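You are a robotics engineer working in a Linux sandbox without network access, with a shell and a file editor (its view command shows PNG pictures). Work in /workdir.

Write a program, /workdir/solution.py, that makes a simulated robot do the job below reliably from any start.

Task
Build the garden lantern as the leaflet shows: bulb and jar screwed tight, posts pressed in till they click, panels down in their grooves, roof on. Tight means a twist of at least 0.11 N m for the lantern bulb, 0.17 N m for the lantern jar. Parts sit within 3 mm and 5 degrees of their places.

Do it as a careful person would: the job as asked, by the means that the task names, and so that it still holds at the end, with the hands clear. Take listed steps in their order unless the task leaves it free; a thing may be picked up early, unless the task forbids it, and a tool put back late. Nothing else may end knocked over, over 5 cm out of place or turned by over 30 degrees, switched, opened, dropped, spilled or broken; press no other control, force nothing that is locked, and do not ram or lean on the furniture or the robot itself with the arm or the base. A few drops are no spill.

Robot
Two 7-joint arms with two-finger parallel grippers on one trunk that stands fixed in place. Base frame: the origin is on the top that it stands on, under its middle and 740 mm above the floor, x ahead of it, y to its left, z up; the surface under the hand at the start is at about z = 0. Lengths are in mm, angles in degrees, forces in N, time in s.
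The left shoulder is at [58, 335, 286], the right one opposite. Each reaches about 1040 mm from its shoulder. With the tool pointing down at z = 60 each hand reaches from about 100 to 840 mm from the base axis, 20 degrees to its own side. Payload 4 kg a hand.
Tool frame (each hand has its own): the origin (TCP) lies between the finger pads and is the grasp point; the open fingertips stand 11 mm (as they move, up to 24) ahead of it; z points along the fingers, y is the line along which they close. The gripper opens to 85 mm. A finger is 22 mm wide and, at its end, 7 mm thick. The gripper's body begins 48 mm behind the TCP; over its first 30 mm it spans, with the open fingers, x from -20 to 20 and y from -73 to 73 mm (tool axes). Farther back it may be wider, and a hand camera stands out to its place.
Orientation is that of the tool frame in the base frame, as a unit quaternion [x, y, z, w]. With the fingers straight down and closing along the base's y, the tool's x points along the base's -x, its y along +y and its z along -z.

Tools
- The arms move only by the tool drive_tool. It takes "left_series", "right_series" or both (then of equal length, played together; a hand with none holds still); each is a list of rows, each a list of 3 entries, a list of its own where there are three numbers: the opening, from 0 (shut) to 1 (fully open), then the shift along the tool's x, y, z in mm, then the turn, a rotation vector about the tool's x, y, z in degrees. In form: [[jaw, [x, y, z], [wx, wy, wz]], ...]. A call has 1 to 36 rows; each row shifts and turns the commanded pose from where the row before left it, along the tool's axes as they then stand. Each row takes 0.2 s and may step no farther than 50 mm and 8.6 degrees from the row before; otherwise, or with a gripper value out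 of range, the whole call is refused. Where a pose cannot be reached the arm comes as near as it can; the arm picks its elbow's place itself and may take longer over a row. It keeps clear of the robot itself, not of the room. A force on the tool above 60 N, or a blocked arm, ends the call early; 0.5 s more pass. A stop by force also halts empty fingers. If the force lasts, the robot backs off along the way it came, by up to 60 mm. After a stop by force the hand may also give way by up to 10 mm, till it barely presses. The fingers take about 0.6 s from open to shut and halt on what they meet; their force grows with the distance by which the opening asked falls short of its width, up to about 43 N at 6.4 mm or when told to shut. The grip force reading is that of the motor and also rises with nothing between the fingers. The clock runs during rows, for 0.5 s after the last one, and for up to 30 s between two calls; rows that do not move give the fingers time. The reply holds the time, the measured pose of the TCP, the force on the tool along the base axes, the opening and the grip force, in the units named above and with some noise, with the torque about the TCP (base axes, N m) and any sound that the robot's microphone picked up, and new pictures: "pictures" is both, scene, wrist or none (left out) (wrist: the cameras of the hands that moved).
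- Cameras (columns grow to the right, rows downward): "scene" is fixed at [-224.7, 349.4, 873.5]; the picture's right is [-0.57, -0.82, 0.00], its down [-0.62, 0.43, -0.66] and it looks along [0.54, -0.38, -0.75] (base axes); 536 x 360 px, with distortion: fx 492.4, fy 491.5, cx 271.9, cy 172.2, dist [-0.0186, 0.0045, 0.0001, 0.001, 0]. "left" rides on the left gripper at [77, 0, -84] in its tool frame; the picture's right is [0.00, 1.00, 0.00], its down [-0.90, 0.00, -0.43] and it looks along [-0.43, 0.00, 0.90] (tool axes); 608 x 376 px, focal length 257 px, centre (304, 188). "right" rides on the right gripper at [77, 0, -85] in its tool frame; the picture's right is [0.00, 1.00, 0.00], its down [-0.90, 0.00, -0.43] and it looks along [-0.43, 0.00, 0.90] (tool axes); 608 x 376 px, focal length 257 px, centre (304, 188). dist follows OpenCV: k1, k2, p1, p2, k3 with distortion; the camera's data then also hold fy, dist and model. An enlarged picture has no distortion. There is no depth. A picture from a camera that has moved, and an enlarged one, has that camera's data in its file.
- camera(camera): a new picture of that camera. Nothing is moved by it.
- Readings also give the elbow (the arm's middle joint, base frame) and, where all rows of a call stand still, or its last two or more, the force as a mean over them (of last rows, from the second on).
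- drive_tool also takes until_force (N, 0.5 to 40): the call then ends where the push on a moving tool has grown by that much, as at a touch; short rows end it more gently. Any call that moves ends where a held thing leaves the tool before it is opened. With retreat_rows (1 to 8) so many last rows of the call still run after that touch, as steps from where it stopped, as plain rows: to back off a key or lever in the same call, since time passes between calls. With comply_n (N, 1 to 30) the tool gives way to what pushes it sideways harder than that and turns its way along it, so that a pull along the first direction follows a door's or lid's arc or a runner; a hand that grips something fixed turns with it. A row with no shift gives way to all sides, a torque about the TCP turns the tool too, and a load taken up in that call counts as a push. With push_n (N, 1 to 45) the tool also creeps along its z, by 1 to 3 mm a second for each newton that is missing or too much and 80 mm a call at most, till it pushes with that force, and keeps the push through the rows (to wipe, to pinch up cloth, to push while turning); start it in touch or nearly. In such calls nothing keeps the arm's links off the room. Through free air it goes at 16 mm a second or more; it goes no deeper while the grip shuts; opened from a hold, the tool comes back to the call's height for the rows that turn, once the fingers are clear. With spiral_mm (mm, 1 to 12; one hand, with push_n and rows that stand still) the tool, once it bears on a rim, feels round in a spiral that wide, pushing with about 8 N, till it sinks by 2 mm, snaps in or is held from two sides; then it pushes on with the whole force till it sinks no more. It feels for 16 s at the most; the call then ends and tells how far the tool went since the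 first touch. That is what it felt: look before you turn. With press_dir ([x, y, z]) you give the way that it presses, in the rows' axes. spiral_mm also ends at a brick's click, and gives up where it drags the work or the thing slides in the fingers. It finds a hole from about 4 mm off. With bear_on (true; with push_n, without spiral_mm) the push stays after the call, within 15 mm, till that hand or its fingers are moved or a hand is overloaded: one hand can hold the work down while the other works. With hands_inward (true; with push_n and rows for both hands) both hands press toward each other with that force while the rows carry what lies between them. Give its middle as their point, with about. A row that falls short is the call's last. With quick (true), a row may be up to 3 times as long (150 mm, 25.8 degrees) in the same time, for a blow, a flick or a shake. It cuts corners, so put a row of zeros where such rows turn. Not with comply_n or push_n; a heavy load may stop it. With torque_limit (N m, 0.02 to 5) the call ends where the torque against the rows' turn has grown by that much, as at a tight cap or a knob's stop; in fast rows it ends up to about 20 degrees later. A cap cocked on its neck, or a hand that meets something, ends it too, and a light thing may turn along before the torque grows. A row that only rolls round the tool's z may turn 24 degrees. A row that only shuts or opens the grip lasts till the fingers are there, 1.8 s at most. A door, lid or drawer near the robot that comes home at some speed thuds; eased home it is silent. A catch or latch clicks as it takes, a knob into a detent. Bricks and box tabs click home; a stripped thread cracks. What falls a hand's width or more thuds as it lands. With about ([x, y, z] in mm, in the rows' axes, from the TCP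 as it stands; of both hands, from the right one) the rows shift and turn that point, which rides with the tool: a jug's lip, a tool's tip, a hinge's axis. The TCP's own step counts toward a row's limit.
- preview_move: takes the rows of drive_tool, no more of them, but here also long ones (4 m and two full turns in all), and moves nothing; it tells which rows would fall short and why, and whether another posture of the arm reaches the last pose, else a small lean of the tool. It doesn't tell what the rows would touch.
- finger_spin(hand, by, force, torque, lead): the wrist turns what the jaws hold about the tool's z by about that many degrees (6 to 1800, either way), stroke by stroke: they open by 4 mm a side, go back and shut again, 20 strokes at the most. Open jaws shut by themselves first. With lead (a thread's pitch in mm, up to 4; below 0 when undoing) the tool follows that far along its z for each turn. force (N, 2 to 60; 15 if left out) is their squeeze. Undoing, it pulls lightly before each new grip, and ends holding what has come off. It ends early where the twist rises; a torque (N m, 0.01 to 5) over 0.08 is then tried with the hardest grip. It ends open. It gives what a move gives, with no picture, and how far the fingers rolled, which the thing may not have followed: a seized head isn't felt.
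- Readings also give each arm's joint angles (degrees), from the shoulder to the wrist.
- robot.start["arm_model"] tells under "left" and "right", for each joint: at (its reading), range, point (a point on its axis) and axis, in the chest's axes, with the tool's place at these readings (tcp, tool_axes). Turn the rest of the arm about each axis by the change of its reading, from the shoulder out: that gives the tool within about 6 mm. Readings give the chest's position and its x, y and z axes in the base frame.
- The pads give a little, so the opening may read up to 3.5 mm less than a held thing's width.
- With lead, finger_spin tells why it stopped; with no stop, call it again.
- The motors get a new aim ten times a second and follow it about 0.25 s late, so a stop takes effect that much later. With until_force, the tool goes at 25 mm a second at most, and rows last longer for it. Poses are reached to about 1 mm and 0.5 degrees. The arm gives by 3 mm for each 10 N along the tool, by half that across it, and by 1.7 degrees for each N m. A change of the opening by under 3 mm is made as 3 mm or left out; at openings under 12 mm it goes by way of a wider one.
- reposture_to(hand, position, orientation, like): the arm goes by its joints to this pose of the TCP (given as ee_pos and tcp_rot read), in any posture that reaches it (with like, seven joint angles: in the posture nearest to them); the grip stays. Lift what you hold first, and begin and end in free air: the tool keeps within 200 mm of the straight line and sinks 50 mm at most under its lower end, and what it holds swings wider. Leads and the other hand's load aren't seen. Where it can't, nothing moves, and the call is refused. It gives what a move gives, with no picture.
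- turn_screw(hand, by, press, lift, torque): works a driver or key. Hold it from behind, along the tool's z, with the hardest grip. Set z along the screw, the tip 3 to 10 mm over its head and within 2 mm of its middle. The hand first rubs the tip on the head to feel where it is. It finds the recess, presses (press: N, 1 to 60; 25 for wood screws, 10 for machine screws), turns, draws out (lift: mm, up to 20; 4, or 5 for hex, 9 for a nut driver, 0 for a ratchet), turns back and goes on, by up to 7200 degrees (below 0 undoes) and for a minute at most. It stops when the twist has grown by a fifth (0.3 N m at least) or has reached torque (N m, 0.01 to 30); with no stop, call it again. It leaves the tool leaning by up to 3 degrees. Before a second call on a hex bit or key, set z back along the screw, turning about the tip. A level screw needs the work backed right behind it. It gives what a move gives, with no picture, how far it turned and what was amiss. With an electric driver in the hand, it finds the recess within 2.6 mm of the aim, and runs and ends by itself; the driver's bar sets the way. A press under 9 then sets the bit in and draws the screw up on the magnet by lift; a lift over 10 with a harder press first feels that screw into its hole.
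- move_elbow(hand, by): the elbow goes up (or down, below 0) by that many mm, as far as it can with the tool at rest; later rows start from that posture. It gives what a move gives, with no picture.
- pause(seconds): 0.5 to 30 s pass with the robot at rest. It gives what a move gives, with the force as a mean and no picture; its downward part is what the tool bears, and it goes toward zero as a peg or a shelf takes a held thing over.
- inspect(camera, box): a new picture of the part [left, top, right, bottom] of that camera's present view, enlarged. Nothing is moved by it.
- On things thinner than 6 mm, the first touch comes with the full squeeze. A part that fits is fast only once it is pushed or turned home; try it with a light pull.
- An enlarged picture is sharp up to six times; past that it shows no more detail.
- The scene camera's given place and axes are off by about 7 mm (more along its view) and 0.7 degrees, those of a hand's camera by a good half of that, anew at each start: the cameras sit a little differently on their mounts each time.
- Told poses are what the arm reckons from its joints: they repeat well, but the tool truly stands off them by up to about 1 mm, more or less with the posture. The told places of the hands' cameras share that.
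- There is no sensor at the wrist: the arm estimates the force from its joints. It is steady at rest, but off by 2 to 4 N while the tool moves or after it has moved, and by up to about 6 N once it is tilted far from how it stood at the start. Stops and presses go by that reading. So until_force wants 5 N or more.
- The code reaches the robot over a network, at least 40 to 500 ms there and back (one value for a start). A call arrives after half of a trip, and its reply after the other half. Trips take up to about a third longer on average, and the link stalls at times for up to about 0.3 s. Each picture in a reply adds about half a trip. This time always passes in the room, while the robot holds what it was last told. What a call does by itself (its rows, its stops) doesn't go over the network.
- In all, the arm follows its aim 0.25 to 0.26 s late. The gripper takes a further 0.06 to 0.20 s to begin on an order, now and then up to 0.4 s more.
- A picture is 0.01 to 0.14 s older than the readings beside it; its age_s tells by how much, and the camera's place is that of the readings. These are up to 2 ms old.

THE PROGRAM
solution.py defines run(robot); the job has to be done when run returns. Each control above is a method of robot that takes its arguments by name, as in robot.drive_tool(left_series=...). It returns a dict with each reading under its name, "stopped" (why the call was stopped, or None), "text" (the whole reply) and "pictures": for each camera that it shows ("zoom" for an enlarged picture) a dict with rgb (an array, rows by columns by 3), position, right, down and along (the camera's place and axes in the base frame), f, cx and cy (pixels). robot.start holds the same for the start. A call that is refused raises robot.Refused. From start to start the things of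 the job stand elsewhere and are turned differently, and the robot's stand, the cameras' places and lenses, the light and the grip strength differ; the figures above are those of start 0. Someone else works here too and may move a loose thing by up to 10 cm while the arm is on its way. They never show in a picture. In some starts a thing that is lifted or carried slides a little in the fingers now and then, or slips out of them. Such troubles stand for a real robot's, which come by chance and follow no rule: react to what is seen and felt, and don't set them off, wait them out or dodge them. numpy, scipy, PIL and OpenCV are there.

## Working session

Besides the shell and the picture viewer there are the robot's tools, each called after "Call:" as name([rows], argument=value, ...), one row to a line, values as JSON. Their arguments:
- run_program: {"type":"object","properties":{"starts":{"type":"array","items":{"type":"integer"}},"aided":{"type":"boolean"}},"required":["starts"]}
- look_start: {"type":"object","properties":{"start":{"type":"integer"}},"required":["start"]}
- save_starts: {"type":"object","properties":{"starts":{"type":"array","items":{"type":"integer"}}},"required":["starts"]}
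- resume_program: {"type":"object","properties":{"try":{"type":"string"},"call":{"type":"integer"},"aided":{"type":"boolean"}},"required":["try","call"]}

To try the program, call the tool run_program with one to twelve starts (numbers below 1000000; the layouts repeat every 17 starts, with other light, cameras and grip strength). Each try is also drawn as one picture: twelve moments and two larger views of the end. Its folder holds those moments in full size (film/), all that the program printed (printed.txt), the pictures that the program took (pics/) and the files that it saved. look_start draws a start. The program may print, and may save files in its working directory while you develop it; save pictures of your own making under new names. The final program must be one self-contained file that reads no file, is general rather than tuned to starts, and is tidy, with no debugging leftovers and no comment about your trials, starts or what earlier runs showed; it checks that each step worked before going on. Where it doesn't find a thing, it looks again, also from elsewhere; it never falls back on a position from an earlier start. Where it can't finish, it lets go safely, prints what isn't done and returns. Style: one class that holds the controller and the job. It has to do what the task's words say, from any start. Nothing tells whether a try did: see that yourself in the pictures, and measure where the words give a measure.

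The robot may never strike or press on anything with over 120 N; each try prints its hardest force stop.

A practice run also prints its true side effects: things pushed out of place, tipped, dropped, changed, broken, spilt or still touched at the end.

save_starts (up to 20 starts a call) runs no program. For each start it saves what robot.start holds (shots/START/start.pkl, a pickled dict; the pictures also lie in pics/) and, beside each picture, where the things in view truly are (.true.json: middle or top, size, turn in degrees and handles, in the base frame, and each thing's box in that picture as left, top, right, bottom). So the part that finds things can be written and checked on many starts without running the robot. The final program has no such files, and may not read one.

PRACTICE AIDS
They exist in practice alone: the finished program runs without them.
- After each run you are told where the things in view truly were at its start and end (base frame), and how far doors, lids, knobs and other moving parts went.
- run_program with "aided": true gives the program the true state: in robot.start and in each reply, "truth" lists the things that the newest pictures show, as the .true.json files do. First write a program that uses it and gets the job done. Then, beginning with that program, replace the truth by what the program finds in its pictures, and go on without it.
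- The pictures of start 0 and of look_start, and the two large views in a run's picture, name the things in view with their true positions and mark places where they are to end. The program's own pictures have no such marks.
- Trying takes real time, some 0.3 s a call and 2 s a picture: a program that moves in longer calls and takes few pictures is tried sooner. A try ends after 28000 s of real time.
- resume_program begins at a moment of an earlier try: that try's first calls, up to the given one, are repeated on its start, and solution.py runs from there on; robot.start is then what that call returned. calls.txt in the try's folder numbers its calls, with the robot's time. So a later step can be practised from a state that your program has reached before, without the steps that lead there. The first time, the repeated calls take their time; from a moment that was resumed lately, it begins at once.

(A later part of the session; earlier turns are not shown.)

View /workdir/v/end58.png

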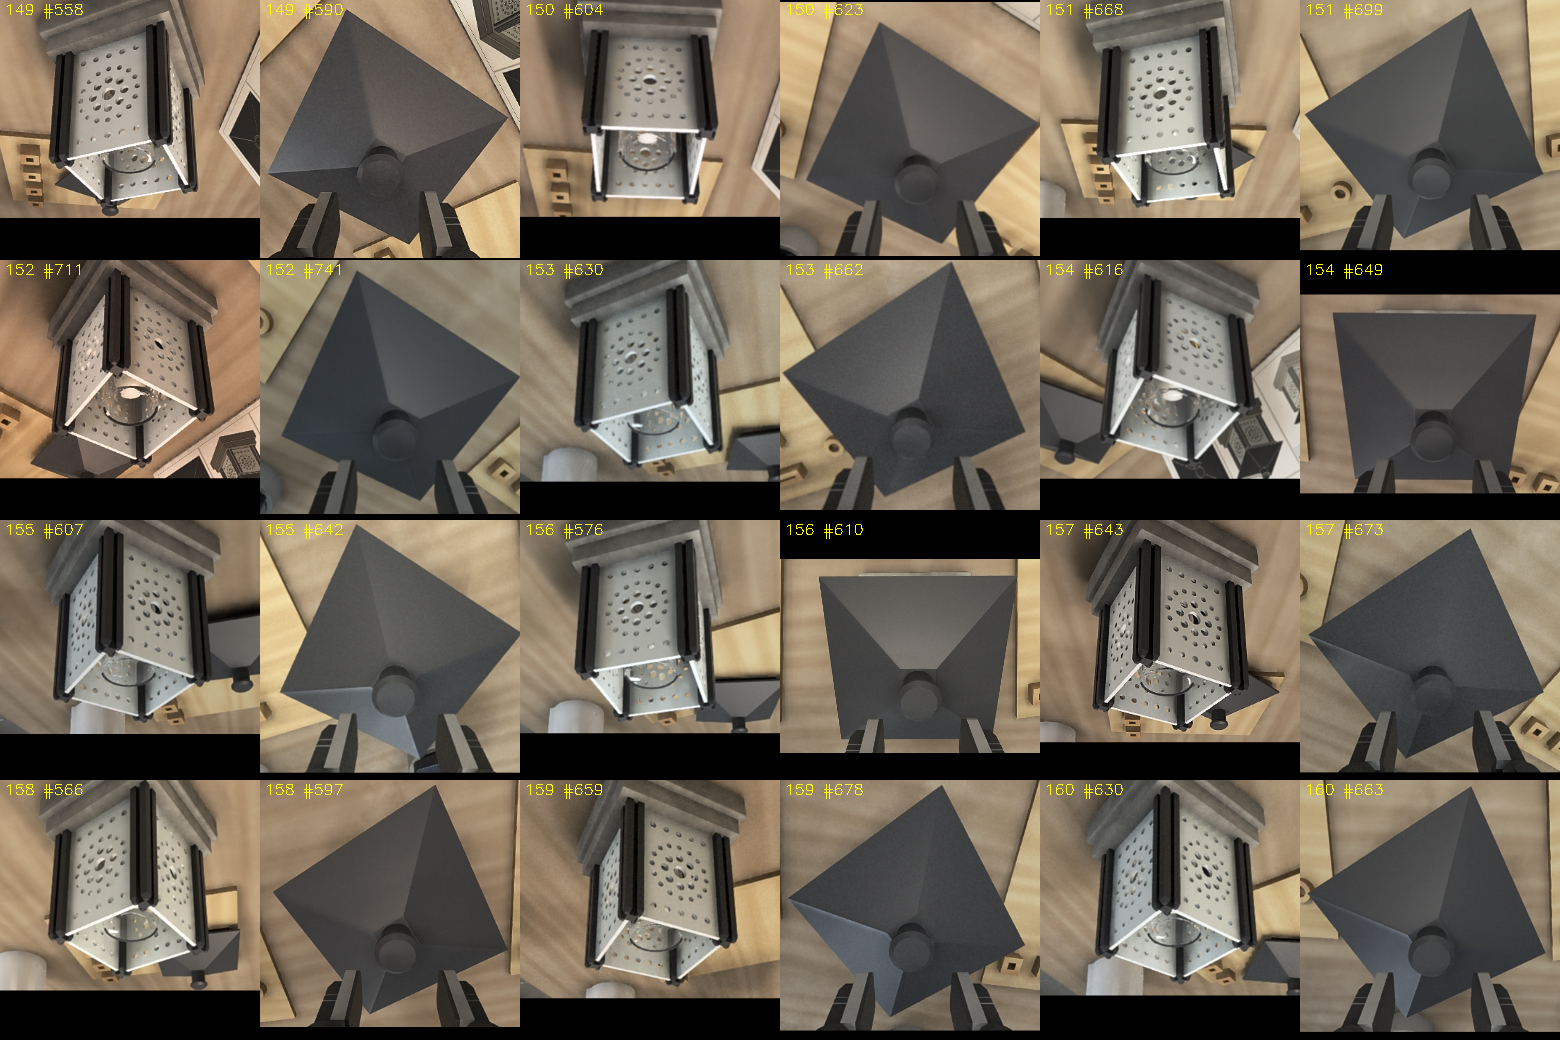

